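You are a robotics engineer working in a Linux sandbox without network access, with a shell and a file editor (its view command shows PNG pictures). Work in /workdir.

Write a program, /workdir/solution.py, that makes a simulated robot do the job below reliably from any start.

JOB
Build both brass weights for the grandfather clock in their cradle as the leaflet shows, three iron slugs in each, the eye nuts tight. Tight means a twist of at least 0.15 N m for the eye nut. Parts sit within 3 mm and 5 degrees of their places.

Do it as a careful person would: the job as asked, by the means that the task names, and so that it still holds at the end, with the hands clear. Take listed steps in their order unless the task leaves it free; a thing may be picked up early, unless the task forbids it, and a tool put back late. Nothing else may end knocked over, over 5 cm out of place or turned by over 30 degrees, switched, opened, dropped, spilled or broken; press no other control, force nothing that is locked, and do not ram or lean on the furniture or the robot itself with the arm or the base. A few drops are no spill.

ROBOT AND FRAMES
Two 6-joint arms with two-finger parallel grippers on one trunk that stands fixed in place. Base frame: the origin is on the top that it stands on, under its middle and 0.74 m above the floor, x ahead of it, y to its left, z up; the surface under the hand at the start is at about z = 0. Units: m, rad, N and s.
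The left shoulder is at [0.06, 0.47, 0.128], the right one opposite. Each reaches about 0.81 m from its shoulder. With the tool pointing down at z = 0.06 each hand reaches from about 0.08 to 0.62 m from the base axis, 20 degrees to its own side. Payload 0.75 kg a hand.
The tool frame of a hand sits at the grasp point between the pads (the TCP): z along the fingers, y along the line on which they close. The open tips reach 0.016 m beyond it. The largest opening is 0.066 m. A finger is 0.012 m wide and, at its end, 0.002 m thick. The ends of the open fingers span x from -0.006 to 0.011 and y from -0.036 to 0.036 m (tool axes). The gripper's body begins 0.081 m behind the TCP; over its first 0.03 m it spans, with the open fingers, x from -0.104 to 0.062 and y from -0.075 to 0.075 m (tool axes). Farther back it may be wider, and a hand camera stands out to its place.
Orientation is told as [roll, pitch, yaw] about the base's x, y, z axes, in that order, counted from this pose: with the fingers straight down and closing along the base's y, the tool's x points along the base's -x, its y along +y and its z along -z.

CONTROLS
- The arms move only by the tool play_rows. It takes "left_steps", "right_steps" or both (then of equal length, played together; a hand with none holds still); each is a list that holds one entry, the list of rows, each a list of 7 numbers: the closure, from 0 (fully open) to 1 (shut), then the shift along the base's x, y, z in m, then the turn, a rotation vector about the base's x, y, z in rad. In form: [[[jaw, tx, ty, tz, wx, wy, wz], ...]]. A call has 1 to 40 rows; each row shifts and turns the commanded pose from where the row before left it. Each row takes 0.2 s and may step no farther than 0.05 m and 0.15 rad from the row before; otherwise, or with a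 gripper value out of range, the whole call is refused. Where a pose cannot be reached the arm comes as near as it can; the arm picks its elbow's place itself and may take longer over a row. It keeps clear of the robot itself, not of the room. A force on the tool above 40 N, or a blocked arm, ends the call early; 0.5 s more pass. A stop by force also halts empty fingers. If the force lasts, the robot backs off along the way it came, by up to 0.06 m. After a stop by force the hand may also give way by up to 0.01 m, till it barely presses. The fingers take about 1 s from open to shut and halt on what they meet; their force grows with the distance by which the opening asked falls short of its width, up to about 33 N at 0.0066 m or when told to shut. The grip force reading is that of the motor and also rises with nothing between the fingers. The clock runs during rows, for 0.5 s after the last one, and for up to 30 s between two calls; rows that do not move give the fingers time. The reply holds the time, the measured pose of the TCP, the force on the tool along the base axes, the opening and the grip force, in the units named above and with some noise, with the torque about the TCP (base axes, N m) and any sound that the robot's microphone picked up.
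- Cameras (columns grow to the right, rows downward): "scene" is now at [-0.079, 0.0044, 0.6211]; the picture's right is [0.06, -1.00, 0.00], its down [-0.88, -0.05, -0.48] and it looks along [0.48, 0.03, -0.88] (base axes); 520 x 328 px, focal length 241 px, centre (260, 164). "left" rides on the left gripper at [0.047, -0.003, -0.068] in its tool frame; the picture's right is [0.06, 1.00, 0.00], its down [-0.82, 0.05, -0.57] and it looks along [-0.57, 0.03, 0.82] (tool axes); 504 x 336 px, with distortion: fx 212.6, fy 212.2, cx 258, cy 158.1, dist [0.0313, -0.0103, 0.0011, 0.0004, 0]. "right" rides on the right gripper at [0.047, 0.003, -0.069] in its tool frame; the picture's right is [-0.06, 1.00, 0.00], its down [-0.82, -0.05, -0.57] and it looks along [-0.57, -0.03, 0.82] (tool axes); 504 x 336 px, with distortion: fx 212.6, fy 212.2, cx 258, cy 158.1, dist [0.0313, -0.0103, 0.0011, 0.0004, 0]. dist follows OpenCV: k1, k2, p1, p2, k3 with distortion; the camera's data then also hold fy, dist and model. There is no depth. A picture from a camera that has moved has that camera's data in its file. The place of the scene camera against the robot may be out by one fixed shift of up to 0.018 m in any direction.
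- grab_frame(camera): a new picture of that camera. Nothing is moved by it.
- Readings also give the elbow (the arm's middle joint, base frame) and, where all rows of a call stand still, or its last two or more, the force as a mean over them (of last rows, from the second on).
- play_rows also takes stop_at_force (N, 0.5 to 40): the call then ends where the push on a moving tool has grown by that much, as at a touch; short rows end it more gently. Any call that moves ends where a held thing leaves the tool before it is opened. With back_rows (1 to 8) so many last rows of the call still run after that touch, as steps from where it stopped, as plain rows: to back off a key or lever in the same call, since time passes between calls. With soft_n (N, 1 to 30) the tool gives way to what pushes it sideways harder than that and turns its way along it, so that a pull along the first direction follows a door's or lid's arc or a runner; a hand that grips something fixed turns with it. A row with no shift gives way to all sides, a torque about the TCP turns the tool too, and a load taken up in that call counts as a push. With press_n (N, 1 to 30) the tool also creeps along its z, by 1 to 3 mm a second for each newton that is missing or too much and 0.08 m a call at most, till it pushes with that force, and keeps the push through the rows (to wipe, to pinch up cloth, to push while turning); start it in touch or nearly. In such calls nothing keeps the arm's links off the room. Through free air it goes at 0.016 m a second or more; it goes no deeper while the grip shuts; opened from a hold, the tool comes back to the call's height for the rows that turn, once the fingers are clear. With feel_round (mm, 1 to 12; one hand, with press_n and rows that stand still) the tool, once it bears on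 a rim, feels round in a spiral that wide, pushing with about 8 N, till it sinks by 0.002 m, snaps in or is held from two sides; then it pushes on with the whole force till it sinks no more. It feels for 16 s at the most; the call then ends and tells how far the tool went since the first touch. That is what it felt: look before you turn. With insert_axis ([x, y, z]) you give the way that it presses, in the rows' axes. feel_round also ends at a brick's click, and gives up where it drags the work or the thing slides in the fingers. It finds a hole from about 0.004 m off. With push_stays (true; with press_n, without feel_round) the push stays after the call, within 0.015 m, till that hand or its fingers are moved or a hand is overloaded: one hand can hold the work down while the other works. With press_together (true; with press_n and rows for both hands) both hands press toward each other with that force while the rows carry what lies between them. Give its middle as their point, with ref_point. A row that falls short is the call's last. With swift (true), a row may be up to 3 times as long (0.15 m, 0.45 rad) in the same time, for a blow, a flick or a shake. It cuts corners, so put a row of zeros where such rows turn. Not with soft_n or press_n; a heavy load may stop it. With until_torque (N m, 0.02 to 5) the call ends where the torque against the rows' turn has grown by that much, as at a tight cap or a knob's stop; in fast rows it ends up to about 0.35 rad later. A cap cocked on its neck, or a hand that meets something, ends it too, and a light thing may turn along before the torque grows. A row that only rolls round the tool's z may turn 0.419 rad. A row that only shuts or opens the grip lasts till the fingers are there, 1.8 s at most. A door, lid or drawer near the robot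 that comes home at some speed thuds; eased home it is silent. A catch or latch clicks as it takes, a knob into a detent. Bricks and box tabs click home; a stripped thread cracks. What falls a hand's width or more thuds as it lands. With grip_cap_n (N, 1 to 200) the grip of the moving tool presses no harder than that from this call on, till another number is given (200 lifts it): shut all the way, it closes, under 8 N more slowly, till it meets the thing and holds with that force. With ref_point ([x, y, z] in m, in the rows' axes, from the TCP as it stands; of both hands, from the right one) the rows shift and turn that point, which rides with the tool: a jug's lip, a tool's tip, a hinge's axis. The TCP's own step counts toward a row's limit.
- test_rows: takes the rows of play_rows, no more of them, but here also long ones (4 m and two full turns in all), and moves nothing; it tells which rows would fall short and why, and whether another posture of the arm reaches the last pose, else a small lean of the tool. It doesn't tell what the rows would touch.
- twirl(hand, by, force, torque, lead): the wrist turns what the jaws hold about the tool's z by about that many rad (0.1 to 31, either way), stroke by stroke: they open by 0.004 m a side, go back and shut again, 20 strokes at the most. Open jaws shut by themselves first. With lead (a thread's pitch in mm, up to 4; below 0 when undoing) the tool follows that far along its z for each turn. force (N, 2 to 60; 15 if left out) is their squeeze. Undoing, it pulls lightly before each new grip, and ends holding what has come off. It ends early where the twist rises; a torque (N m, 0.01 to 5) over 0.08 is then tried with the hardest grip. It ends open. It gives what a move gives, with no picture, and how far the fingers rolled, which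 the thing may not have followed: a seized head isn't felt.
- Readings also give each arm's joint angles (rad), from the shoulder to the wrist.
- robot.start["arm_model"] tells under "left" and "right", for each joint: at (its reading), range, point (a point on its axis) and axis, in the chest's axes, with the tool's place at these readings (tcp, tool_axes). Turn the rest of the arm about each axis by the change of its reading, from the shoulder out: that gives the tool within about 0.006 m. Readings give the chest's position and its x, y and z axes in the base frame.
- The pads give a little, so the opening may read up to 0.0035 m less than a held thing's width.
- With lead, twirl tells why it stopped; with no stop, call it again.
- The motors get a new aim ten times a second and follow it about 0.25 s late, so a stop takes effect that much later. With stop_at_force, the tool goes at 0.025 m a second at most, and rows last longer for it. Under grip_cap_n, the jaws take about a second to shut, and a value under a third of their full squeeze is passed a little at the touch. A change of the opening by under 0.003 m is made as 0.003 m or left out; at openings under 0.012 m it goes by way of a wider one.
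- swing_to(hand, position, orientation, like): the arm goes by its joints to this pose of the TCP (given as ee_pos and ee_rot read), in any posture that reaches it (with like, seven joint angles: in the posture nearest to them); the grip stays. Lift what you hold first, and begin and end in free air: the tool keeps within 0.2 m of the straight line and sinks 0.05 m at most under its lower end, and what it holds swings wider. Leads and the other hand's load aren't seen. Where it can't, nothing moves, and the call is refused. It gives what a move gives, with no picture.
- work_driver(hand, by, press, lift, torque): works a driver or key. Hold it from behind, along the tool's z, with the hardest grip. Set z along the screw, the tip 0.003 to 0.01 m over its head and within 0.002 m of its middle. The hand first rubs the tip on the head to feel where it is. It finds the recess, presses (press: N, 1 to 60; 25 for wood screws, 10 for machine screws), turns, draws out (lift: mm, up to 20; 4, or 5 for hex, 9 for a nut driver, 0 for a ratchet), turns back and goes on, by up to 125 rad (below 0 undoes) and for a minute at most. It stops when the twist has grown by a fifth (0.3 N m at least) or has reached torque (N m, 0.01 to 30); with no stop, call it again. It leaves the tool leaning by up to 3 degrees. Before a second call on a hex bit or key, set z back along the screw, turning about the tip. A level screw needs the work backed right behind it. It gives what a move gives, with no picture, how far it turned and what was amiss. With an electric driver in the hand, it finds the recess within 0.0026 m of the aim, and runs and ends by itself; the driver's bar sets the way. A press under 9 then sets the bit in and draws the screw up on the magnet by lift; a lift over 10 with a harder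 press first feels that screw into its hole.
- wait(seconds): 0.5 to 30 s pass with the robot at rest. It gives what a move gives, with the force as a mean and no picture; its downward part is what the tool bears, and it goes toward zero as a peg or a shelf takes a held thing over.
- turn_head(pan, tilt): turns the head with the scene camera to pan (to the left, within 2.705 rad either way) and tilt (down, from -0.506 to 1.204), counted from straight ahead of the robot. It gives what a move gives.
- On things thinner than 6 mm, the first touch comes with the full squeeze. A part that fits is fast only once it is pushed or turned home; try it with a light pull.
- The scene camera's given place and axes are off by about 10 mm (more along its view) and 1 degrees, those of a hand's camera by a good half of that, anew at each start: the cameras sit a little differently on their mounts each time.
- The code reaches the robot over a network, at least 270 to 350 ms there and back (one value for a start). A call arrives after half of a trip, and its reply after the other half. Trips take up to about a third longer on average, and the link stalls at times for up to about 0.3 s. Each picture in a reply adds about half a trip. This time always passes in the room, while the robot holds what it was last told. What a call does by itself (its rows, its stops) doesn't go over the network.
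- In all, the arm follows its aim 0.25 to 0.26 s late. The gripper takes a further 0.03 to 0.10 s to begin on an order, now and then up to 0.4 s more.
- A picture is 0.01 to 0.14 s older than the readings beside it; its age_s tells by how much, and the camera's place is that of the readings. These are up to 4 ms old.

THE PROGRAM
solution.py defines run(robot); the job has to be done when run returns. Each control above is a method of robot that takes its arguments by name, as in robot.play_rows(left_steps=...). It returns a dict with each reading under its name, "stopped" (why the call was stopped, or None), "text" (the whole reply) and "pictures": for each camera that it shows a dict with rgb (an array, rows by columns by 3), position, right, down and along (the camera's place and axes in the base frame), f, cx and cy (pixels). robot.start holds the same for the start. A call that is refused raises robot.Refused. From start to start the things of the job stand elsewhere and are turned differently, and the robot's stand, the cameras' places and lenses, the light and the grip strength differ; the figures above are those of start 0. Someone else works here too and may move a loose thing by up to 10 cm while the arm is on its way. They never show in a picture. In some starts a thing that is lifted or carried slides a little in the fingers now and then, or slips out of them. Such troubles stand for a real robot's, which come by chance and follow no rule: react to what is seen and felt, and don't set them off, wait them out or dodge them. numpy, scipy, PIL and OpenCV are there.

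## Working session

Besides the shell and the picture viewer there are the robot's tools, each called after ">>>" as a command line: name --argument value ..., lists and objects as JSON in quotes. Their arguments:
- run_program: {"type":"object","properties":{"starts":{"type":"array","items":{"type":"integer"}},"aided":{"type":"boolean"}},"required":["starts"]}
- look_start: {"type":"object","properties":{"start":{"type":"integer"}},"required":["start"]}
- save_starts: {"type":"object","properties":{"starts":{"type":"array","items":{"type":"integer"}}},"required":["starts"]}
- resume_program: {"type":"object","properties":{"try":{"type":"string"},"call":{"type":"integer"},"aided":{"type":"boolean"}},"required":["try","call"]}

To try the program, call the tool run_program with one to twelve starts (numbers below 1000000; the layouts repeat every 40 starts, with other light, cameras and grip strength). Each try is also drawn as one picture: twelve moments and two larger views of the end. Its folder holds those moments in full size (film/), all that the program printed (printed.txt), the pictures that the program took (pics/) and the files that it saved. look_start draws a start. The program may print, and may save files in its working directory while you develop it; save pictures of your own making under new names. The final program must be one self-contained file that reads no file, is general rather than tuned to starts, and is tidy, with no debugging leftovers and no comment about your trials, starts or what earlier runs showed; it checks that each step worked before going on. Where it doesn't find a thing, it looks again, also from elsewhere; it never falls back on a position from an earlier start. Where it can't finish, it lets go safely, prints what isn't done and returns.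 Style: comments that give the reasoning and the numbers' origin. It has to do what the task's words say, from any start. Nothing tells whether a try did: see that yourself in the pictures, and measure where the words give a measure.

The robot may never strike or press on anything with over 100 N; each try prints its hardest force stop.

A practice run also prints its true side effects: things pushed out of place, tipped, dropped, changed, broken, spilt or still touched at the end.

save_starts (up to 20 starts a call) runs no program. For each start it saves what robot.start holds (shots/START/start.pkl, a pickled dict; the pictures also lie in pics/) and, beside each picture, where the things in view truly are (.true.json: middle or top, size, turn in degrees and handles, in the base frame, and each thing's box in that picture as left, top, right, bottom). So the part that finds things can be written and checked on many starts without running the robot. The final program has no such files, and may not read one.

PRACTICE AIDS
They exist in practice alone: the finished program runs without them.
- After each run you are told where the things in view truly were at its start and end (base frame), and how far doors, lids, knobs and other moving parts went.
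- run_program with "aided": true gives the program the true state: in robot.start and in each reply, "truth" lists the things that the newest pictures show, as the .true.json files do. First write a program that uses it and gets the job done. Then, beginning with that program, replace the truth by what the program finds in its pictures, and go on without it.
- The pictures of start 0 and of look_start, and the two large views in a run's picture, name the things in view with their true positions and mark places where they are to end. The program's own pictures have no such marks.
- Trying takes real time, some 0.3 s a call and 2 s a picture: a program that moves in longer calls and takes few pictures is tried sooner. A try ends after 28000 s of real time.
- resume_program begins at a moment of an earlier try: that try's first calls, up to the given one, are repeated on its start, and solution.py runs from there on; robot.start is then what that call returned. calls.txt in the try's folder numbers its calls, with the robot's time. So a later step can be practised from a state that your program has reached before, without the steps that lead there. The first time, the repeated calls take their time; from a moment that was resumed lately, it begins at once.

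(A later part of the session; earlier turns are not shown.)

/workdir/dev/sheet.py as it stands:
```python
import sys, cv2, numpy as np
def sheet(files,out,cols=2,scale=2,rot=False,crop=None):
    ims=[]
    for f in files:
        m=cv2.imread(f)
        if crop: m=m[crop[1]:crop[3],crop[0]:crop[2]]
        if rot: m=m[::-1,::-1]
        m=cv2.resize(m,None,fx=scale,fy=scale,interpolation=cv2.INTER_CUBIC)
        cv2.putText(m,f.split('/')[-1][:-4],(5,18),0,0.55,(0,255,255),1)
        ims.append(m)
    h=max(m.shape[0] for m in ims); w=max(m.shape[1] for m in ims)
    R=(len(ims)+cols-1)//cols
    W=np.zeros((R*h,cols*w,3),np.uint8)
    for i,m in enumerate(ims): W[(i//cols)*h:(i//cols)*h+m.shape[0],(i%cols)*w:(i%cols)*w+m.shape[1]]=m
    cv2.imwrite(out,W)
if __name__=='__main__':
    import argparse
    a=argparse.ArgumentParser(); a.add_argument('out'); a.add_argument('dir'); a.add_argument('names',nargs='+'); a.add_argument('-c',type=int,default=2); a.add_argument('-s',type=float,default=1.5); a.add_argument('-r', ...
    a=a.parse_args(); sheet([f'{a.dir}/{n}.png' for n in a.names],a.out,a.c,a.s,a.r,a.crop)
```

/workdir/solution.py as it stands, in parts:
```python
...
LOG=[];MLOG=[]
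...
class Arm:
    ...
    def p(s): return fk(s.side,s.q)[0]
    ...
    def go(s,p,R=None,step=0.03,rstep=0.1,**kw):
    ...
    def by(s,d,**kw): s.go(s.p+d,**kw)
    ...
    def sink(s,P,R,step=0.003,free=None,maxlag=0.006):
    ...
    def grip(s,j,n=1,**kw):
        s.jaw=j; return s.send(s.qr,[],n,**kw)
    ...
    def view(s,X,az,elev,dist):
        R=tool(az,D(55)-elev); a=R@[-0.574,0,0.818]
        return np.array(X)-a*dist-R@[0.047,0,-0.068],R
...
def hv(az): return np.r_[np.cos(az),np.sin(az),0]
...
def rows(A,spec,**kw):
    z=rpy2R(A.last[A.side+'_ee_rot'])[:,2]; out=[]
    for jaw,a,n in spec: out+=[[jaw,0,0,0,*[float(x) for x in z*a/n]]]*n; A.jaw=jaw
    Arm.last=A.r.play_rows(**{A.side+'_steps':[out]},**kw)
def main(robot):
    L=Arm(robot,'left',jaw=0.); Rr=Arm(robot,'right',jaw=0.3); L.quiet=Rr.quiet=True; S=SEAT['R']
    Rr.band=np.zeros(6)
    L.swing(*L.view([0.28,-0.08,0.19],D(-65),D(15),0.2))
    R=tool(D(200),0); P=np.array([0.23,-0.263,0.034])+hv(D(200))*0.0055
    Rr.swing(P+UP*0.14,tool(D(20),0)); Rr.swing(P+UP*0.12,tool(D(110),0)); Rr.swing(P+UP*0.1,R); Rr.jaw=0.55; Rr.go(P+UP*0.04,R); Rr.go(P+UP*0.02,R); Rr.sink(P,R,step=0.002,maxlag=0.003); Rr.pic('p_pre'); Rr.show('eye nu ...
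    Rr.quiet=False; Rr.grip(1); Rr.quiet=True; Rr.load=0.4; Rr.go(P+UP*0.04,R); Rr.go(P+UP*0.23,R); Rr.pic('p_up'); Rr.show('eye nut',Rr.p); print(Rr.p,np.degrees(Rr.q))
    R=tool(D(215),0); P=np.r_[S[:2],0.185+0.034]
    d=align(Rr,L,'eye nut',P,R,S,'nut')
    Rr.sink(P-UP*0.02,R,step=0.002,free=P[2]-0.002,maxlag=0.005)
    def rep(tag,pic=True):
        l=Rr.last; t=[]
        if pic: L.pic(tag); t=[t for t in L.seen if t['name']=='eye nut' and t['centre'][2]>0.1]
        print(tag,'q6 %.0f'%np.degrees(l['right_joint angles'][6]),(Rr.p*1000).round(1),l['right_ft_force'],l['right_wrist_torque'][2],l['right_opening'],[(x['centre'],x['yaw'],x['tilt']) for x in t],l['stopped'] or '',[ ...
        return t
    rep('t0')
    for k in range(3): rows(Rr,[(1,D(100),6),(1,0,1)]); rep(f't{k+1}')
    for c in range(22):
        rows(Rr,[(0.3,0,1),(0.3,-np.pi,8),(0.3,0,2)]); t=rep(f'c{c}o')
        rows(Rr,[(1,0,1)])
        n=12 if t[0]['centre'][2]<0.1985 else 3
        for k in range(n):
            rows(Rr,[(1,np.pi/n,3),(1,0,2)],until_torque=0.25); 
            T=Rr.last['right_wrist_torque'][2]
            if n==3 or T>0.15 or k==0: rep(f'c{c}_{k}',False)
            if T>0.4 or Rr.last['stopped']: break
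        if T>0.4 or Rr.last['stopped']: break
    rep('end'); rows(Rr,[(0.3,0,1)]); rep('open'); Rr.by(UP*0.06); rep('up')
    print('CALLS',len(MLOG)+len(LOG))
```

```bash
cd /workdir && python3 dev/sheet.py /tmp/n.png runs/020_start0 nut_obs t0 t3 c2o c4o c5o c6o c7o up -c 3 -s 4.5 -r --crop 205 110 305 200; grep -n "stopped in" runs/020_start0/printed.txt; python3 - <<'EOF'
import pickle
L=pickle.load(open('runs/020_start0/log.pkl','rb'))
for n,c,P,l,t in L:
    if n in('t0','c5o','up'): print(n,[(x['name'],x['centre'],x['foot_top_z'],x['size']) for x in t if abs(x['centre'][0]-.28)<.02 and abs(x['centre'][1]+.08)<.02])
print(L[-1][4][0].keys())
EOF
```

```text
3: r 576.6 p [ 224.6 -264.    34.7] z [ 0.005  0.004 -1.   ] F [-1.3, -1.6, -0.3] T [0.1, -0.04, -0.03] o 0.004 32.5 stopped in row 1 (right hand): the force on the tool passed its limit at 40 N (the readings are from after the stop); the commanded pose is now the measured one ['stops so far: 1, the hardest at 40 N', 'stopped in row 1 (right hand): the force on the tool passed its limit at 40 N (the readings are from after the stop); the commanded pose is now the measured one']
t0 [('brass top', [0.28, -0.08, 0.169], [0.161, 0.176], [0.057, 0.057, 0.015]), ('weight spindle', [0.28, -0.08, 0.097], [0.01, 0.185], [0.057, 0.057, 0.175]), ('brass shell', [0.28, -0.08, 0.098], [0.029, 0.167], [0.056, 0.056, 0.138]), ('eye nut', [0.28, -0.08, 0.203], [0.182, 0.224], [0.029, 0.021, 0.042])]
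c5o [('brass top', [0.28, -0.08, 0.169], [0.161, 0.176], [0.057, 0.057, 0.015]), ('weight spindle', [0.28, -0.08, 0.097], [0.01, 0.185], [0.057, 0.057, 0.175]), ('brass shell', [0.28, -0.08, 0.098], [0.029, 0.167], [0.056, 0.056, 0.138]), ('eye nut', [0.28, -0.08, 0.199], [0.179, 0.22], [0.029, 0.021, 0.042])]
up [('brass top', [0.28, -0.08, 0.169], [0.161, 0.176], [0.057, 0.057, 0.015]), ('weight spindle', [0.28, -0.08, 0.097], [0.01, 0.185], [0.057, 0.057, 0.175]), ('brass shell', [0.28, -0.079, 0.098], [0.029, 0.167], [0.056, 0.056, 0.138]), ('eye nut', [0.28, -0.08, 0.199], [0.179, 0.22], [0.029, 0.021, 0.042])]
dict_keys(['name', 'centre', 'size', 'yaw', 'tilt', 'foot_top_z'])
```

View /tmp/n.png

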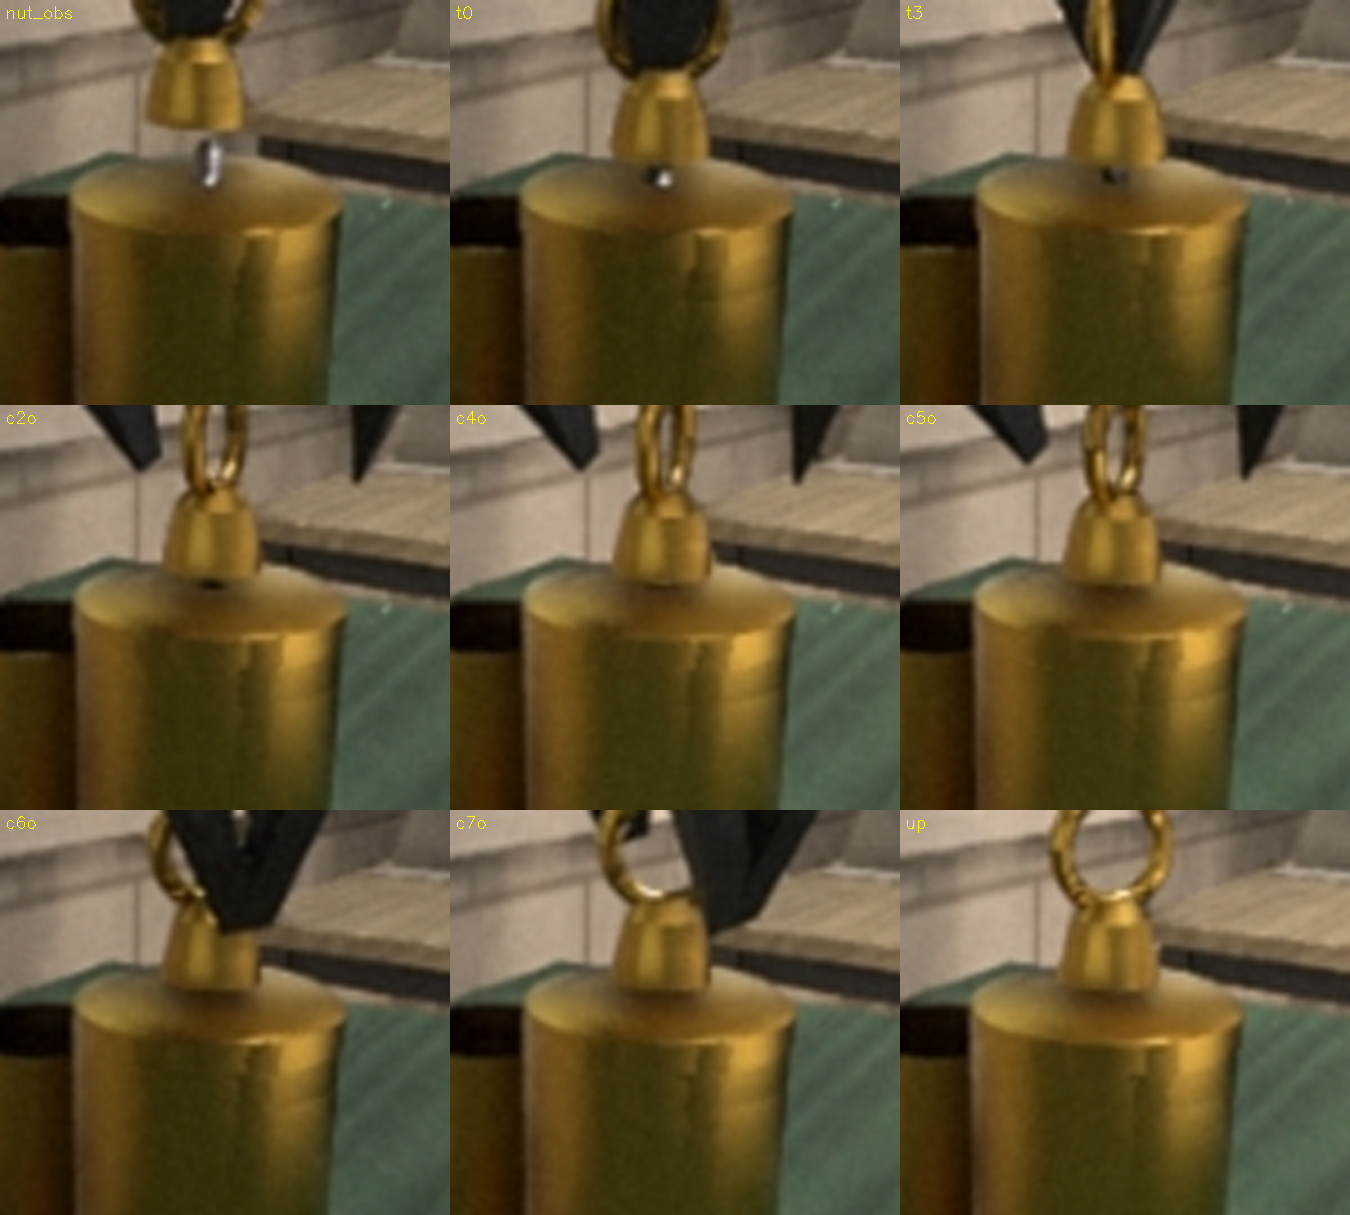

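```bash
cd /workdir && python3 - <<'EOF'
s=open('solution.py').read()
i=s.index("    for c in range(22):")
s=s[:i]+'''    done=0
    for c in range(14):
        rows(Rr,[(0.3,0,1),(0.3,-np.pi,8),(0.3,0,2)]); t=rep(f'c{c}o')
        Rr.go(np.r_[Rr.p[:2],t[0]['centre'][2]+0.0135]);
        rows(Rr,[(0.8,0,1)]); rows(Rr,[(1,0,1)])
        n=12 if c>=4 else 2
        for k in range(n):
            rows(Rr,[(1,np.pi/n,3 if n>2 else 5),(1,0,2)]); 
            T=Rr.last['right_wrist_torque'][2]
            rep(f'c{c}_{k}',n>2)
            done+=T>0.3
            if done>8: break
        if done>8: break
    rep('end'); rows(Rr,[(0.3,0,1)]); rep('open'); Rr.by(UP*0.06); rep('up')
    print('CALLS',len(MLOG)+len(LOG))
'''
s=s.replace("'chest','head'))] or '')","'chest','head','stops so'))] or '')")
s=s.replace("Rr.quiet=False; Rr.grip(1); Rr.quiet=True; Rr.load=0.4","Rr.quiet=False; Rr.grip(0.85); Rr.grip(1); Rr.quiet=True; Rr.load=0.4").replace("hv(D(200))*0.0055","hv(D(200))*0.004")
open('solution.py','w').write(s)
EOF
```

```text
(no output)
```

>>> resume_program --try "018_start0" --call 361 --aided true

```text
start 0: the program crashed; ended at 614 s after 45 calls; force stops 0; side effects: none; picture: runs/021_start0/film.png
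truly, at the start (base frame, m): weight spindle middle [0.492, 0.391, 0.087], turned 69.0 degrees; iron slug middle [0.175, 0.237, 0.021], turned 1.0 degrees; iron slug middle [0.268, 0.457, 0.021], turned -2.0 degrees; iron slug middle [0.162, 0.009, 0.021], turned 44.0 degrees; brass shell middle [0.364, -0.131, 0.069], turned -153.0 degrees; brass top middle [0.351, -0.426, 0.008], turned -176.0 degrees; weight spindle middle [0.16, 0.117, 0.087], turned -7.0 degrees; iron slug middle [-0.003, 0.132, 0.021], turned -162.0 degrees; iron slug middle [0.257, 0.262, 0.021], turned -21.0 degrees; iron slug middle [0.383, -0.034, 0.021], turned -165.0 degrees; brass shell middle [0.429, -0.305, 0.069], turned -112.0 degrees; brass top middle [0.103, -0.12, 0.008], turned 139.0 degrees; eye nut middle [0.208, -0.379, 0.006], turned -3.0 degrees; eye nut middle [0.193, -0.086, 0.006], turned -95.0 degrees; parts board middle [0.39, 0.26, 0.009], turned -90.0 degrees; leaflet middle [0.558, 0.031, 0.133], turned -91.0 degrees
truly, at the end (base frame, m): weight spindle middle [0.492, 0.391, 0.087], turned 69.0 degrees; iron slug middle [0.268, 0.457, 0.021], turned -2.0 degrees; brass shell middle [0.364, -0.131, 0.069], turned -153.0 degrees; brass top middle [0.28, -0.079, 0.169], turned -171.0 degrees; weight spindle middle [0.28, -0.08, 0.097], turned 0.0 degrees; iron slug middle [-0.003, 0.132, 0.021], turned -162.0 degrees; iron slug middle [0.383, -0.034, 0.021], turned -165.0 degrees; brass shell middle [0.28, -0.08, 0.098], turned -81.0 degrees; brass top middle [0.103, -0.12, 0.008], turned 139.0 degrees; eye nut middle [0.208, -0.379, 0.006], turned -3.0 degrees; eye nut middle [0.288, -0.156, 0.009], turned -11.0 degrees; leaflet middle [0.558, 0.031, 0.133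], turned -91.0 degrees; parts board middle [0.39, 0.26, 0.009], turned -90.0 degrees
  sink -0.7,0.3,18.8|2.8 -0.2,1.0,16.1|2.6 -0.7,0.3,13.8|2.0 -0.3,0.4,12.0|2.0 -0.3,-1.1,9.2|1.1 0.4,-0.6,7.5|1.5 1.2,0.1,5.9|2.0 1.1,0.1,4.0|1.4 -0.4,0.3,1.8|2.3 -0.7,0.1,0.4|2.2
   TRUTH eye nut [0.23, -0.263, 0.021] yaw -160.0 tilt 0 [0.0, 0.042]
 r 576.5 p [ 225.2 -263.8   33.8] z [-0.001  0.003 -1.   ] F [-0.1, 0.3, 4.6] T [-0.12, 0.02, -0.02] o 0.0101 3.1  
 r 577.8 p [ 225.6 -263.6   34.5] z [ 0.004  0.003 -1.   ] F [-2.5, -2.4, 5.9] T [0.1, -0.12, -0.03] o 0.004 33.5  
   TRUTH eye nut [0.234, -0.26, 0.251] yaw -159.0 tilt 0 [0.23, 0.272]
[ 0.2275 -0.2611  0.2647] [  51.3112  -16.7884  100.6511   -0.0469   96.3843 -148.948 ]
  sink -0.6,0.5,6.6|2.3 -0.7,0.4,3.9|2.6 -1.5,0.3,0.6|2.7 0.7,-1.0,-1.1|2.9
   TRUTH eye nut [0.283, -0.079, 0.212] yaw -144.0 tilt 0 [0.191, 0.233]
  in hand [  2.2791   2.0215 -13.9286]
  fine [4.3 2.4 2.3 0.8] [ 0.17  0.32 -0.17]
  sink -0.4,0.9,24.3|0.7 0.1,-0.5,24.4|1.5 0.6,0.2,23.9|2.4
t0 q6 -158 [278.3 -81.8 222.9] [2.3, 3.4, 2.4] 0.02 0.004 [([0.281, -0.079, 0.209], -144.0, 0)]  
t1 q6 -58 [277.2 -84.3 221.2] [-1.1, -2.3, -0.8] 0.06 0.004 [([0.279, -0.084, 0.207], 116.0, 2)]  
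t2 q6 42 [277.2 -84.3 221. ] [-3.0, -7.2, -3.1] 0.05 0.004 [([0.278, -0.084, 0.207], 16.0, 4)]  
t3 q6 142 [277.4 -83.4 221.8] [-2.8, -7.9, -4.0] 0.11 0.004 [([0.279, -0.082, 0.207], -84.0, 6)]  
c0o q6 -37 [277.9 -83.8 222.8] [-0.6, -0.9, 0.7] -0.07 0.0461 []  ['heard: thud']
Traceback (most recent call last):
  File "solution.py", line 132, in run
    try: main(robot)
         ~~~~^^^^^^^
  File "solution.py", line 169, in main
    Rr.go(np.r_[Rr.p[:2],t[0]['centre'][2]+0.0135]);
                         ~^^^
IndexError: list index out of range
```

```bash
cd /workdir && cut -c1-150 runs/021_start0/printed.txt | head -70
```

```text
  sink -0.7,0.3,18.8|2.8 -0.2,1.0,16.1|2.6 -0.7,0.3,13.8|2.0 -0.3,0.4,12.0|2.0 -0.3,-1.1,9.2|1.1 0.4,-0.6,7.5|1.5 1.2,0.1,5.9|2.0 1.1,0.1,4.0|1.4 -0.4
   TRUTH eye nut [0.23, -0.263, 0.021] yaw -160.0 tilt 0 [0.0, 0.042]
 r 576.5 p [ 225.2 -263.8   33.8] z [-0.001  0.003 -1.   ] F [-0.1, 0.3, 4.6] T [-0.12, 0.02, -0.02] o 0.0101 3.1  
 r 577.8 p [ 225.6 -263.6   34.5] z [ 0.004  0.003 -1.   ] F [-2.5, -2.4, 5.9] T [0.1, -0.12, -0.03] o 0.004 33.5  
   TRUTH eye nut [0.234, -0.26, 0.251] yaw -159.0 tilt 0 [0.23, 0.272]
[ 0.2275 -0.2611  0.2647] [  51.3112  -16.7884  100.6511   -0.0469   96.3843 -148.948 ]
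  sink -0.6,0.5,6.6|2.3 -0.7,0.4,3.9|2.6 -1.5,0.3,0.6|2.7 0.7,-1.0,-1.1|2.9
   TRUTH eye nut [0.283, -0.079, 0.212] yaw -144.0 tilt 0 [0.191, 0.233]
  in hand [  2.2791   2.0215 -13.9286]
  fine [4.3 2.4 2.3 0.8] [ 0.17  0.32 -0.17]
  sink -0.4,0.9,24.3|0.7 0.1,-0.5,24.4|1.5 0.6,0.2,23.9|2.4
t0 q6 -158 [278.3 -81.8 222.9] [2.3, 3.4, 2.4] 0.02 0.004 [([0.281, -0.079, 0.209], -144.0, 0)]  
t1 q6 -58 [277.2 -84.3 221.2] [-1.1, -2.3, -0.8] 0.06 0.004 [([0.279, -0.084, 0.207], 116.0, 2)]  
t2 q6 42 [277.2 -84.3 221. ] [-3.0, -7.2, -3.1] 0.05 0.004 [([0.278, -0.084, 0.207], 16.0, 4)]  
t3 q6 142 [277.4 -83.4 221.8] [-2.8, -7.9, -4.0] 0.11 0.004 [([0.279, -0.082, 0.207], -84.0, 6)]  
c0o q6 -37 [277.9 -83.8 222.8] [-0.6, -0.9, 0.7] -0.07 0.0461 []  ['heard: thud']
Traceback (most recent call last):
  File "solution.py", line 132, in run
    try: main(robot)
         ~~~~^^^^^^^
  File "solution.py", line 169, in main
    Rr.go(np.r_[Rr.p[:2],t[0]['centre'][2]+0.0135]);
                         ~^^^
IndexError: list index out of range
```

```bash
cd /workdir && python3 - <<'EOF'
s=open('solution.py').read()
s=s.replace("    Rr.sink(P-UP*0.02,R,step=0.002,free=P[2]-0.002,maxlag=0.005)\n","    Rr.sink(P+UP*0.001,R,step=0.002,maxlag=0.03); Rr.sink(P-UP*0.02,R,step=0.002,free=P[2]-0.002,maxlag=0.005)\n")
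open('solution.py','w').write(s)
EOF
```

```text
(no output)
```

>>> resume_program --try "018_start0" --call 361 --aided true

```text
start 0: the program crashed; ended at 968 s after 327 calls; force stops 0; side effects: none; picture: runs/022_start0/film.png
truly, at the start (base frame, m): weight spindle middle [0.492, 0.391, 0.087], turned 69.0 degrees; iron slug middle [0.175, 0.237, 0.021], turned 1.0 degrees; iron slug middle [0.268, 0.457, 0.021], turned -2.0 degrees; iron slug middle [0.162, 0.009, 0.021], turned 44.0 degrees; brass shell middle [0.364, -0.131, 0.069], turned -153.0 degrees; brass top middle [0.351, -0.426, 0.008], turned -176.0 degrees; weight spindle middle [0.16, 0.117, 0.087], turned -7.0 degrees; iron slug middle [-0.003, 0.132, 0.021], turned -162.0 degrees; iron slug middle [0.257, 0.262, 0.021], turned -21.0 degrees; iron slug middle [0.383, -0.034, 0.021], turned -165.0 degrees; brass shell middle [0.429, -0.305, 0.069], turned -112.0 degrees; brass top middle [0.103, -0.12, 0.008], turned 139.0 degrees; eye nut middle [0.208, -0.379, 0.006], turned -3.0 degrees; eye nut middle [0.193, -0.086, 0.006], turned -95.0 degrees; parts board middle [0.39, 0.26, 0.009], turned -90.0 degrees; leaflet middle [0.558, 0.031, 0.133], turned -91.0 degrees
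truly, at the end (base frame, m): weight spindle middle [0.492, 0.391, 0.087], turned 69.0 degrees; iron slug middle [0.268, 0.457, 0.021], turned -2.0 degrees; brass shell middle [0.364, -0.131, 0.069], turned -153.0 degrees; brass top middle [0.28, -0.08, 0.169], turned -171.0 degrees; weight spindle middle [0.28, -0.08, 0.097], turned 1.0 degrees; iron slug middle [-0.003, 0.132, 0.021], turned -162.0 degrees; iron slug middle [0.383, -0.034, 0.021], turned -165.0 degrees; brass shell middle [0.279, -0.079, 0.098], turned -81.0 degrees; brass top middle [0.103, -0.12, 0.008], turned 139.0 degrees; eye nut middle [0.208, -0.379, 0.006], turned -3.0 degrees; eye nut middle [0.28, -0.08, 0.198], turned -110.0 degrees; leaflet middle [0.558, 0.031, 0.133], turned -91.0 degrees; parts board middle [0.39, 0.26, 0.009], turned -90.0 degrees
.0] -0.09 0.0466 [([0.28, -0.08, 0.198], -78.0, 0)]  ['the right wrist leant on something, up to 10 N', 'hardest press of base, trunk or arm so far: 42 N']
c12_0 q6 -127 [255.7 -72.2 211.2] [-1.4, -4.0, -1.9] 0.05 0.0 [([0.28, -0.08, 0.198], -78.0, 0)]  ['hardest press of base, trunk or arm so far: 42 N']
c12_1 q6 -112 [255.1 -71.1 211.9] [-0.4, -0.6, -0.6] 0.07 0.0 [([0.28, -0.08, 0.198], -78.0, 0)]  ['hardest press of base, trunk or arm so far: 42 N']
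c12_2 q6 -97 [255.8 -71.2 212.7] [-2.8, -8.3, -2.9] 0.1 0.0 [([0.28, -0.08, 0.198], -78.0, 0)]  ['hardest press of base, trunk or arm so far: 42 N']
c12_3 q6 -82 [255.9 -71.1 212.6] [2.5, 4.0, 2.9] 0.07 0.0 [([0.28, -0.08, 0.198], -78.0, 0)]  ['hardest press of base, trunk or arm so far: 42 N']
c12_4 q6 -69 [256.5 -71.5 212.3] [1.4, 2.0, 3.2] 0.06 0.0 [([0.28, -0.08, 0.198], -78.0, 0)]  ['hardest press of base, trunk or arm so far: 42 N']
c12_5 q6 -68 [256.9 -71.8 212.2] [-0.9, -7.5, -1.4] 0.42 0.0 [([0.28, -0.08, 0.198], -78.0, 0)]  ['hardest press of base, trunk or arm so far: 42 N']
c12_6 q6 -67 [256.8 -71.8 212.2] [-1.8, -6.7, -1.9] 0.43 0.0 [([0.28, -0.08, 0.198], -78.0, 0)]  ['hardest press of base, trunk or arm so far: 42 N']
end q6 -67 [256.8 -71.8 212.2] [-1.8, -6.7, -1.9] 0.43 0.0 [([0.28, -0.08, 0.198], -78.0, 0)]  ['hardest press of base, trunk or arm so far: 42 N']
open q6 -67 [256.9 -71.6 212.1] [-5.4, -15.7, -7.1] 0.41 0.0457 [([0.28, -0.08, 0.198], -110.0, 0)]  ['hardest press of base, trunk or arm so far: 42 N']
Traceback (most recent call last):
  File "solution.py", line 132, in run
    try: main(robot)
         ~~~~^^^^^^^
  File "solution.py", line 179, in main
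    rep('end'); rows(Rr,[(0.3,0,1)]); rep('open'); Rr.by(UP*0.06); rep('up')
                                                   ~~~~~^^^^^^^^^
  File "solution.py", line 90, in by
    def by(s,d,**kw): s.go(s.p+d,**kw)
                      ~~~~^^^^^^^^^^^^
  File "solution.py", line 87, in go
    for t in np.arange(1,n+1)/n: q=ik(s.side,p0+d*t,rv(w*t)@Ra,q); qs.append(q)
                                   ~~^^^^^^^^^^^^^^^^^^^^^^^^^^^^
  File "solution.py", line 28, in ik
    assert d<L+0.3,('reach',p,d)
           ^^^^^^^
AssertionError: ('reach', array([ 0.2569, -0.0716,  0.2721]), np.float64(0.6192179581774372))
```

```bash
cd /workdir && cut -c1-150 runs/022_start0/printed.txt | sed -n 9,45p
```

```text
  in hand [  2.5581   2.7247 -14.3277]
  fine [4.4 0.7] [0.05 0.13 0.1 ]
  sink 0.3,-0.2,1.0|2.7 0.2,-0.2,0.4|2.1
  sink -0.2,0.3,19.5|2.0 0.2,0.3,18.0|2.6 0.1,0.1,18.0|3.5 0.1,0.0,17.9|4.4 0.1,-0.1,17.9|5.7
t0 q6 -159 [277.5 -82.8 216.9] [4.2, 8.2, 5.7] -0.02 0.004 [([0.28, -0.08, 0.203], -144.0, 0)]  
t1 q6 -58 [275.3 -83.6 217.3] [-1.6, -3.5, -2.3] 0.12 0.004 [([0.278, -0.083, 0.203], 117.0, 1)]  
t2 q6 41 [276.  -85.1 217.1] [-1.4, -2.7, -2.2] 0.08 0.004 [([0.277, -0.084, 0.203], 16.0, 2)]  
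t3 q6 142 [276.4 -85.1 217.3] [0.1, -2.7, -2.5] 0.13 0.0039 [([0.278, -0.083, 0.202], -83.0, 1)]  
c0o q6 -38 [275. -86. 216.] [-2.1, -7.1, -4.7] -0.09 0.0462 [([0.28, -0.08, 0.202], -84.0, 0)]  
c0_0 q6 52 [271.8 -82.1 216.4] [-3.2, -4.3, 0.3] 0.16 0.0045 []  
c0_1 q6 142 [273.5 -82.  217.6] [0.0, 0.8, -0.3] 0.09 0.004 []  
c1o q6 -37 [274.1 -85.3 216.5] [-2.9, -6.3, -1.9] -0.08 0.0464 [([0.28, -0.08, 0.201], 96.0, 0)]  
c1_0 q6 52 [272.2 -82.  216.3] [-2.8, -3.7, -0.1] 0.18 0.0054 []  
c1_1 q6 142 [273.7 -82.6 218.2] [-3.2, -3.7, -0.9] 0.12 0.004 []  
c2o q6 -37 [273.5 -85.9 214.8] [-4.1, -7.5, -2.9] -0.05 0.0461 [([0.28, -0.08, 0.201], -84.0, 0)]  
c2_0 q6 52 [270.5 -81.3 214.2] [-3.9, -5.9, 0.1] 0.14 0.006 []  
c2_1 q6 142 [272.3 -82.  215. ] [-0.3, -2.5, -0.8] 0.13 0.0041 []  
c3o q6 -37 [272.3 -84.4 214.9] [-3.4, -5.3, -1.6] -0.07 0.0456 [([0.28, -0.08, 0.2], 93.0, 0)]  
c3_0 q6 52 [271.1 -80.8 214.2] [-3.1, -3.6, -0.7] 0.2 0.007 []  
c3_1 q6 142 [273.1 -81.1 214.5] [-3.3, -5.5, 0.1] 0.14 0.0041 []  
c4o q6 -37 [274.8 -84.7 213.6] [-0.9, -4.0, -0.2] -0.06 0.0465 [([0.28, -0.08, 0.2], -88.0, 0)]  
c4_0 q6 -23 [277.1 -84.7 213.2] [1.7, 1.6, 2.0] 0.13 0.0041 [([0.28, -0.08, 0.2], -98.0, 0)]  
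c4_1 q6 -8 [275.3 -84.  213. ] [1.4, 0.2, 2.8] 0.12 0.0045 [([0.279, -0.08, 0.2], -115.0, 0)]  
c4_2 q6 6 [273.7 -83.5 213. ] [-1.9, -3.2, -0.1] 0.17 0.0055 [([0.279, -0.08, 0.2], -127.0, 0)]  
c4_3 q6 21 [271.9 -82.9 213.2] [-3.5, -8.4, -0.7] 0.19 0.0066 [([0.278, -0.08, 0.2], -139.0, 1)]  
c4_4 q6 36 [271.6 -81.9 213.4] [-1.9, -1.1, 1.2] 0.13 0.0075 [([0.279, -0.08, 0.2], -152.0, 0)]  
c4_5 q6 51 [270.8 -80.9 213.1] [-0.5, -1.2, 0.4] 0.13 0.0081 [([0.28, -0.08, 0.2], -165.0, 0)]  
c4_6 q6 66 [270.2 -78.8 213.1] [-2.4, -2.8, -0.2] 0.17 0.0081 [([0.28, -0.08, 0.2], -179.0, 0)]  
c4_7 q6 72 [269.7 -78.4 213.1] [-2.9, -4.1, -0.8] 0.15 0.0081 [([0.279, -0.081, 0.2], 175.0, 0)]  
c4_8 q6 73 [269.6 -78.4 212.9] [-0.5, 2.2, -0.5] 0.15 0.0081 [([0.279, -0.081, 0.2], 174.0, 0)]  
c4_9 q6 73 [269.6 -78.3 212.9] [0.8, 3.2, 0.0] 0.18 0.0081 [([0.28, -0.08, 0.2], 174.0, 0)]  
c4_10 q6 86 [269.3 -77.2 212.7] [-2.9, -2.4, -0.3] 0.15 0.0077 [([0.279, -0.082, 0.2], 160.0, 0)]  
c4_11 q6 101 [270.7 -77.8 212.8] [-2.3, -4.2, -1.3] 0.22 0.007 [([0.28, -0.085, 0.2], 142.0, 1)]  
c5o q6 -78 [273.5 -82.8 213.7] [-1.9, -4.4, -2.3] -0.05 0.046 [([0.28, -0.08, 0.2], 139.0, 0)]  
c5_0 q6 -63 [277.  -80.6 215. ] [2.1, 3.9, 0.6] 0.14 0.0047 [([0.28, -0.082, 0.2], 116.0, 1)]  
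c5_1 q6 -48 [276.  -81.5 215. ] [3.7, 6.0, 2.9] 0.12 0.0038 [([0.278, -0.083, 0.2], 100.0, 1)]  
c5_2 q6 -34 [275.5 -81.5 214.9] [2.0, 4.0, 1.8] 0.12 0.0036 [([0.278, -0.083, 0.2], 89.0, 1)]  
```

```bash
cd /workdir; cut -c1-190 runs/022_start0/printed.txt | sed -n 46,112p | sed "s/\['hardest press.*//"
```

```text
c5_3 q6 -19 [275.3 -81.8 214.8] [3.3, 5.5, 4.9] 0.14 0.0036 [([0.277, -0.084, 0.2], 77.0, 1)]  
c5_4 q6 -4 [271.8 -81.8 215.1] [-1.8, -2.7, 0.7] 0.14 0.0042 [([0.273, -0.084, 0.2], 65.0, 3)]  
c5_5 q6 11 [271.9 -81.7 215.5] [1.0, 3.8, 5.4] 0.11 0.0052 [([0.273, -0.083, 0.2], 53.0, 3)]  
c5_6 q6 25 [272.9 -81.9 216.4] [0.3, 1.0, 3.7] 0.1 0.0059 [([0.273, -0.082, 0.2], 47.0, 2)]  
c5_7 q6 25 [272.9 -81.9 216.4] [0.5, 1.1, 4.3] 0.09 0.0059 [([0.273, -0.082, 0.2], 47.0, 2)]  
c5_8 q6 38 [273.2 -82.3 217. ] [0.6, -0.1, 2.9] 0.09 0.0065 [([0.273, -0.082, 0.2], 36.0, 2)]  
c5_9 q6 38 [273.2 -82.2 217. ] [-1.2, -0.4, 2.8] 0.13 0.0065 [([0.273, -0.082, 0.2], 36.0, 2)]  
c5_10 q6 38 [273.3 -82.  217.1] [-3.0, -5.4, -0.4] 0.15 0.0065 [([0.273, -0.082, 0.2], 36.0, 2)]  
c5_11 q6 38 [273.3 -81.9 217.1] [-2.5, -4.8, -0.3] 0.12 0.0065 [([0.273, -0.082, 0.2], 36.0, 2)]  
c6o q6 -141 [274.1 -85.4 213.9] [-4.7, -8.8, -3.8] -0.08 0.0465 [([0.28, -0.08, 0.199], 36.0, 0)]  
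c6_0 q6 -127 [272.  -78.9 214.6] [2.7, 8.1, 6.0] 0.15 0.0112 [([0.279, -0.081, 0.199], 2.0, 0)]  
c6_1 q6 -112 [271.8 -79.  215.1] [-0.2, 0.4, -0.1] 0.11 0.0078 [([0.279, -0.081, 0.199], -1.0, 0)]  
c6_2 q6 -97 [271.8 -79.2 215.9] [1.5, 7.7, 6.0] 0.16 0.0074 [([0.279, -0.081, 0.199], -12.0, 0)]  
c6_3 q6 -82 [272.2 -80.9 217.4] [-1.4, -1.2, 3.2] 0.36 0.0029 [([0.278, -0.083, 0.199], -34.0, 1)]  
c6_4 q6 -69 [270.3 -82.3 217.7] [-0.7, -1.1, 8.3] 1.58 0.0028 [([0.276, -0.085, 0.2], -48.0, 2)]  
c6_5 q6 -52 [271.5 -83.5 217.2] [-4.2, -9.2, 0.9] 0.59 0.0024 [([0.275, -0.087, 0.2], -67.0, 2)]  
c6_6 q6 -37 [272.9 -81.6 216.6] [0.5, 0.9, 3.3] 0.13 0.002 [([0.275, -0.085, 0.2], -84.0, 2)]  
c6_7 q6 -22 [273.5 -81.4 216.6] [2.2, 5.3, 6.1] 0.16 0.002 [([0.275, -0.085, 0.2], -100.0, 2)]  
c6_8 q6 -7 [273.6 -82.1 216.5] [1.8, 0.4, 5.0] 0.1 0.002 [([0.274, -0.085, 0.2], -115.0, 3)]  
c6_9 q6 8 [272.6 -82.6 216.8] [-1.1, 1.0, 5.2] 0.09 0.0023 [([0.272, -0.085, 0.2], -130.0, 3)]  
c6_10 q6 23 [273.6 -82.8 216.9] [3.5, 7.8, 11.1] 0.09 0.0027 [([0.272, -0.084, 0.2], -147.0, 3)]  
c6_11 q6 38 [273.6 -83.2 216.7] [2.8, 2.8, 7.2] 0.12 0.0029 [([0.271, -0.083, 0.2], -164.0, 3)]  
c7o q6 -132 [273.8 -84.  214.1] [-2.9, -7.2, -3.1] -0.05 0.0459 [([0.28, -0.08, 0.199], -93.0, 0)]  
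c7_0 q6 -127 [273.3 -82.5 212.4] [-4.4, -6.9, 0.7] 0.19 0.0254 [([0.28, -0.082, 0.199], -100.0, 1)]  
c7_1 q6 -116 [272.9 -80.7 211.7] [2.2, 10.6, 5.4] 0.11 0.0251 [([0.28, -0.081, 0.199], -114.0, 0)]  
c7_2 q6 -116 [272.8 -80.6 211.7] [1.3, 7.3, 2.1] 0.13 0.025 [([0.28, -0.081, 0.199], -114.0, 0)]  
c7_3 q6 -116 [272.7 -80.7 211.6] [1.6, 6.3, 2.4] 0.13 0.025 [([0.28, -0.081, 0.199], -114.0, 0)]  
c7_4 q6 -115 [272.7 -80.8 211.6] [-2.3, -2.1, -0.9] 0.17 0.025 [([0.28, -0.081, 0.199], -114.0, 0)]  
c7_5 q6 -102 [273.6 -80.3 211.1] [-3.2, -4.2, 0.0] 0.18 0.0241 [([0.281, -0.082, 0.199], -134.0, 1)]  
c7_6 q6 -102 [273.6 -80.1 211.1] [-3.7, -5.1, -0.4] 0.14 0.0241 [([0.281, -0.082, 0.199], -134.0, 1)]  
c7_7 q6 -96 [274.  -80.3 211.1] [1.5, 5.3, -0.1] 0.12 0.0236 [([0.281, -0.083, 0.199], -144.0, 1)]  
c7_8 q6 -81 [274.6 -81.1 214.4] [1.0, 6.7, 3.9] 0.07 0.008 [([0.28, -0.086, 0.199], 144.0, 2)]  
c7_9 q6 -68 [274.9 -80.4 214.4] [3.7, 8.8, 5.4] 0.13 0.0068 [([0.28, -0.086, 0.199], 132.0, 2)]  
c7_10 q6 -53 [275.3 -80.7 214.5] [4.8, 11.0, 7.7] 0.34 0.0051 [([0.279, -0.087, 0.199], 114.0, 2)]  
c7_11 q6 -37 [275.8 -83.6 215.6] [3.2, 8.0, 8.4] 0.08 0.0027 [([0.278, -0.089, 0.2], 99.0, 3)]  
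c8o q6 -73 [273.8 -84.6 212.6] [-3.4, -7.6, -2.0] -0.03 0.0463 [([0.28, -0.08, 0.198], 99.0, 0)]  
c8_0 q6 -59 [282.  -86.4 211.8] [1.4, 0.0, 1.5] 0.07 0.0055 [([0.28, -0.08, 0.199], 114.0, 0)]  
c8_1 q6 -44 [280.9 -86.9 212.2] [3.7, 4.2, 5.2] 0.08 0.0042 [([0.28, -0.079, 0.199], 103.0, 0)]  
c8_2 q6 -44 [280.8 -86.9 212.1] [3.4, 5.0, 7.1] 0.09 0.0042 [([0.28, -0.079, 0.199], 102.0, 0)]  
c8_3 q6 -43 [280.7 -87.  212.1] [1.4, 0.0, 3.4] 0.09 0.0042 [([0.28, -0.08, 0.199], 102.0, 0)]  
c8_4 q6 -43 [280.7 -87.1 212.1] [1.9, 0.4, 3.4] 0.06 0.0042 [([0.28, -0.08, 0.199], 102.0, 0)]  
c8_5 q6 -31 [279.  -87.4 212. ] [2.0, 1.2, 3.9] 0.09 0.0039 [([0.28, -0.08, 0.198], 92.0, 0)]  
c8_6 q6 -31 [279.  -87.5 212. ] [2.3, 0.5, 3.8] 0.07 0.0039 [([0.28, -0.08, 0.198], 92.0, 0)]  
c8_7 q6 -31 [279.  -87.5 212. ] [2.4, 1.8, 4.0] 0.06 0.0039 [([0.28, -0.08, 0.198], 92.0, 0)]  
c8_8 q6 -30 [278.8 -87.5 212. ] [-2.1, -5.4, -0.3] 0.09 0.0039 [([0.28, -0.08, 0.198], 92.0, 0)]  
c8_9 q6 -30 [278.8 -87.5 212. ] [-0.9, -5.3, 0.5] 0.1 0.0039 [([0.28, -0.08, 0.198], 92.0, 0)]  
c8_10 q6 -30 [278.8 -87.5 212. ] [0.2, -4.8, 0.7] 0.09 0.0039 [([0.28, -0.08, 0.198], 92.0, 0)]  
c8_11 q6 -30 [278.8 -87.4 212. ] [-0.5, -4.2, 0.9] 0.1 0.0039 [([0.28, -0.08, 0.198], 92.0, 0)]  
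c9o q6 -137 [276.4 -86.9 211. ] [-5.1, -10.4, -4.6] -0.06 0.0461 [([0.28, -0.08, 0.198], 92.0, 0)]  
c9_0 q6 -137 [273.3 -82.9 212.1] [-2.2, -2.0, -0.2] 0.14 0.0251 [([0.279, -0.082, 0.199], 90.0, 1)]  
c9_1 q6 -137 [273.4 -82.8 212. ] [-2.4, -4.8, 0.5] 0.13 0.0251 [([0.279, -0.082, 0.199], 90.0, 0)]  
c9_2 q6 -132 [273.2 -82.1 211.8] [-2.6, -1.8, -0.5] 0.1 0.0251 [([0.28, -0.081, 0.199], 83.0, 0)]  
c9_3 q6 -132 [273.2 -82.  211.8] [-1.9, -1.5, 0.1] 0.12 0.0251 [([0.28, -0.081, 0.199], 83.0, 0)]  
c9_4 q6 -119 [272.6 -80.7 211.4] [-2.1, 0.2, 0.0] 0.16 0.0249 [([0.28, -0.081, 0.198], 65.0, 0)]  
c9_5 q6 -118 [272.5 -80.6 211.4] [-1.0, 1.6, -0.3] 0.13 0.0249 [([0.28, -0.081, 0.198], 65.0, 0)]  
c9_6 q6 -118 [272.6 -80.5 211.4] [-0.9, 2.2, 0.1] 0.16 0.0249 [([0.28, -0.081, 0.198], 65.0, 0)]  
c9_7 q6 -118 [272.6 -80.5 211.4] [-1.3, 2.8, 0.7] 0.15 0.0249 [([0.28, -0.081, 0.198], 65.0, 0)]  
c9_8 q6 -103 [270.7 -80.5 215.5] [-1.7, -0.5, -1.1] -0.01 0.0085 [([0.28, -0.083, 0.199], -3.0, 1)] stopped in row 5 (right hand): the held thing left the tool; the commanded pose is now the
c9_9 q6 -103 [270.5 -78.1 215.4] [-4.0, -5.8, -6.3] -0.01 0.0081 [([0.28, -0.08, 0.198], -3.0, 0)] stopped in row 1 (left hand): the arm was blocked (arm near the other arm); the commanded p
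c9_10 q6 -103 [270.5 -77.9 215.5] [-1.3, -2.1, -2.9] 0.0 0.0081 [([0.28, -0.08, 0.198], -3.0, 0)]  
c9_11 q6 -103 [270.3 -77.4 215.7] [-5.4, -10.3, -6.0] 0.05 0.0079 [([0.28, -0.08, 0.198], -5.0, 0)] stopped in row 1 (left hand): the arm was blocked (arm near the other arm); the commanded 
c10o q6 -175 [267.6 -77.6 217.4] [-3.3, -7.9, -4.1] -0.06 0.0459 [([0.28, -0.08, 0.198], -5.0, 0)]  
c10_0 q6 -167 [267.  -76.3 214.5] [0.5, 2.5, 6.4] 0.1 0.0079 [([0.271, -0.077, 0.199], 45.0, 3)]  
c10_1 q6 -166 [266.9 -76.2 214.5] [1.1, 4.9, 7.2] 0.11 0.0079 [([0.271, -0.077, 0.199], 45.0, 3)]  
c10_2 q6 -166 [266.9 -76.1 214.5] [1.5, 5.1, 7.6] 0.1 0.0079 [([0.271, -0.077, 0.199], 45.0, 3)]  
c10_3 q6 -166 [266.9 -76.  214.5] [0.9, 5.5, 6.9] 0.07 0.0079 [([0.271, -0.077, 0.199], 45.0, 3)]  
c10_4 q6 -166 [266.9 -76.  214.5] [0.6, 3.8, 6.5] 0.11 0.0078 [([0.271, -0.077, 0.199], 45.0, 3)]  
```

View /workdir/runs/022_start0/film.png

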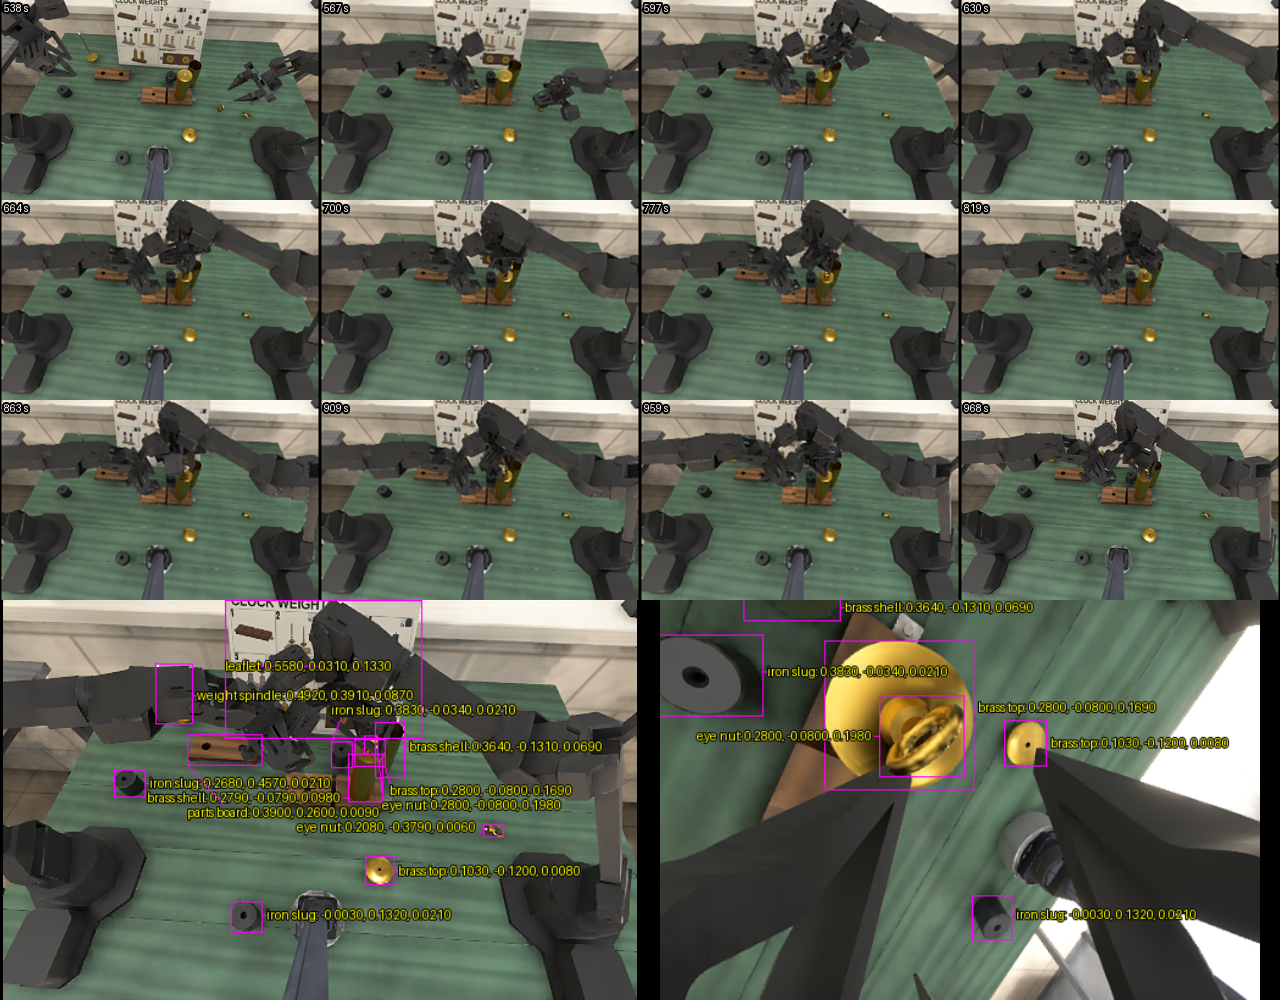

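```bash
cd /workdir && python3 - <<'EOF'
s=open('solution.py').read()
s=s.replace("L.view([0.28,-0.08,0.19],D(-65),D(15),0.2)","L.view([0.28,-0.08,0.19],D(-95),D(15),0.33)")
s=s.replace("n=12 if c>=4 else 2","n=12 if c>=6 else 2").replace("rep(f'c{c}_{k}',n>2)","rep(f'c{c}_{k}',n>2 and (T>0.2 or k%4==0))").replace("done+=T>0.3","done+=T>0.33").replace("done>8","done>5").replace("range(14)","range(11)")
s=s.replace("; Rr.by(UP*0.06); rep('up')","")
open('solution.py','w').write(s)
EOF
```

```text
(no output)
```

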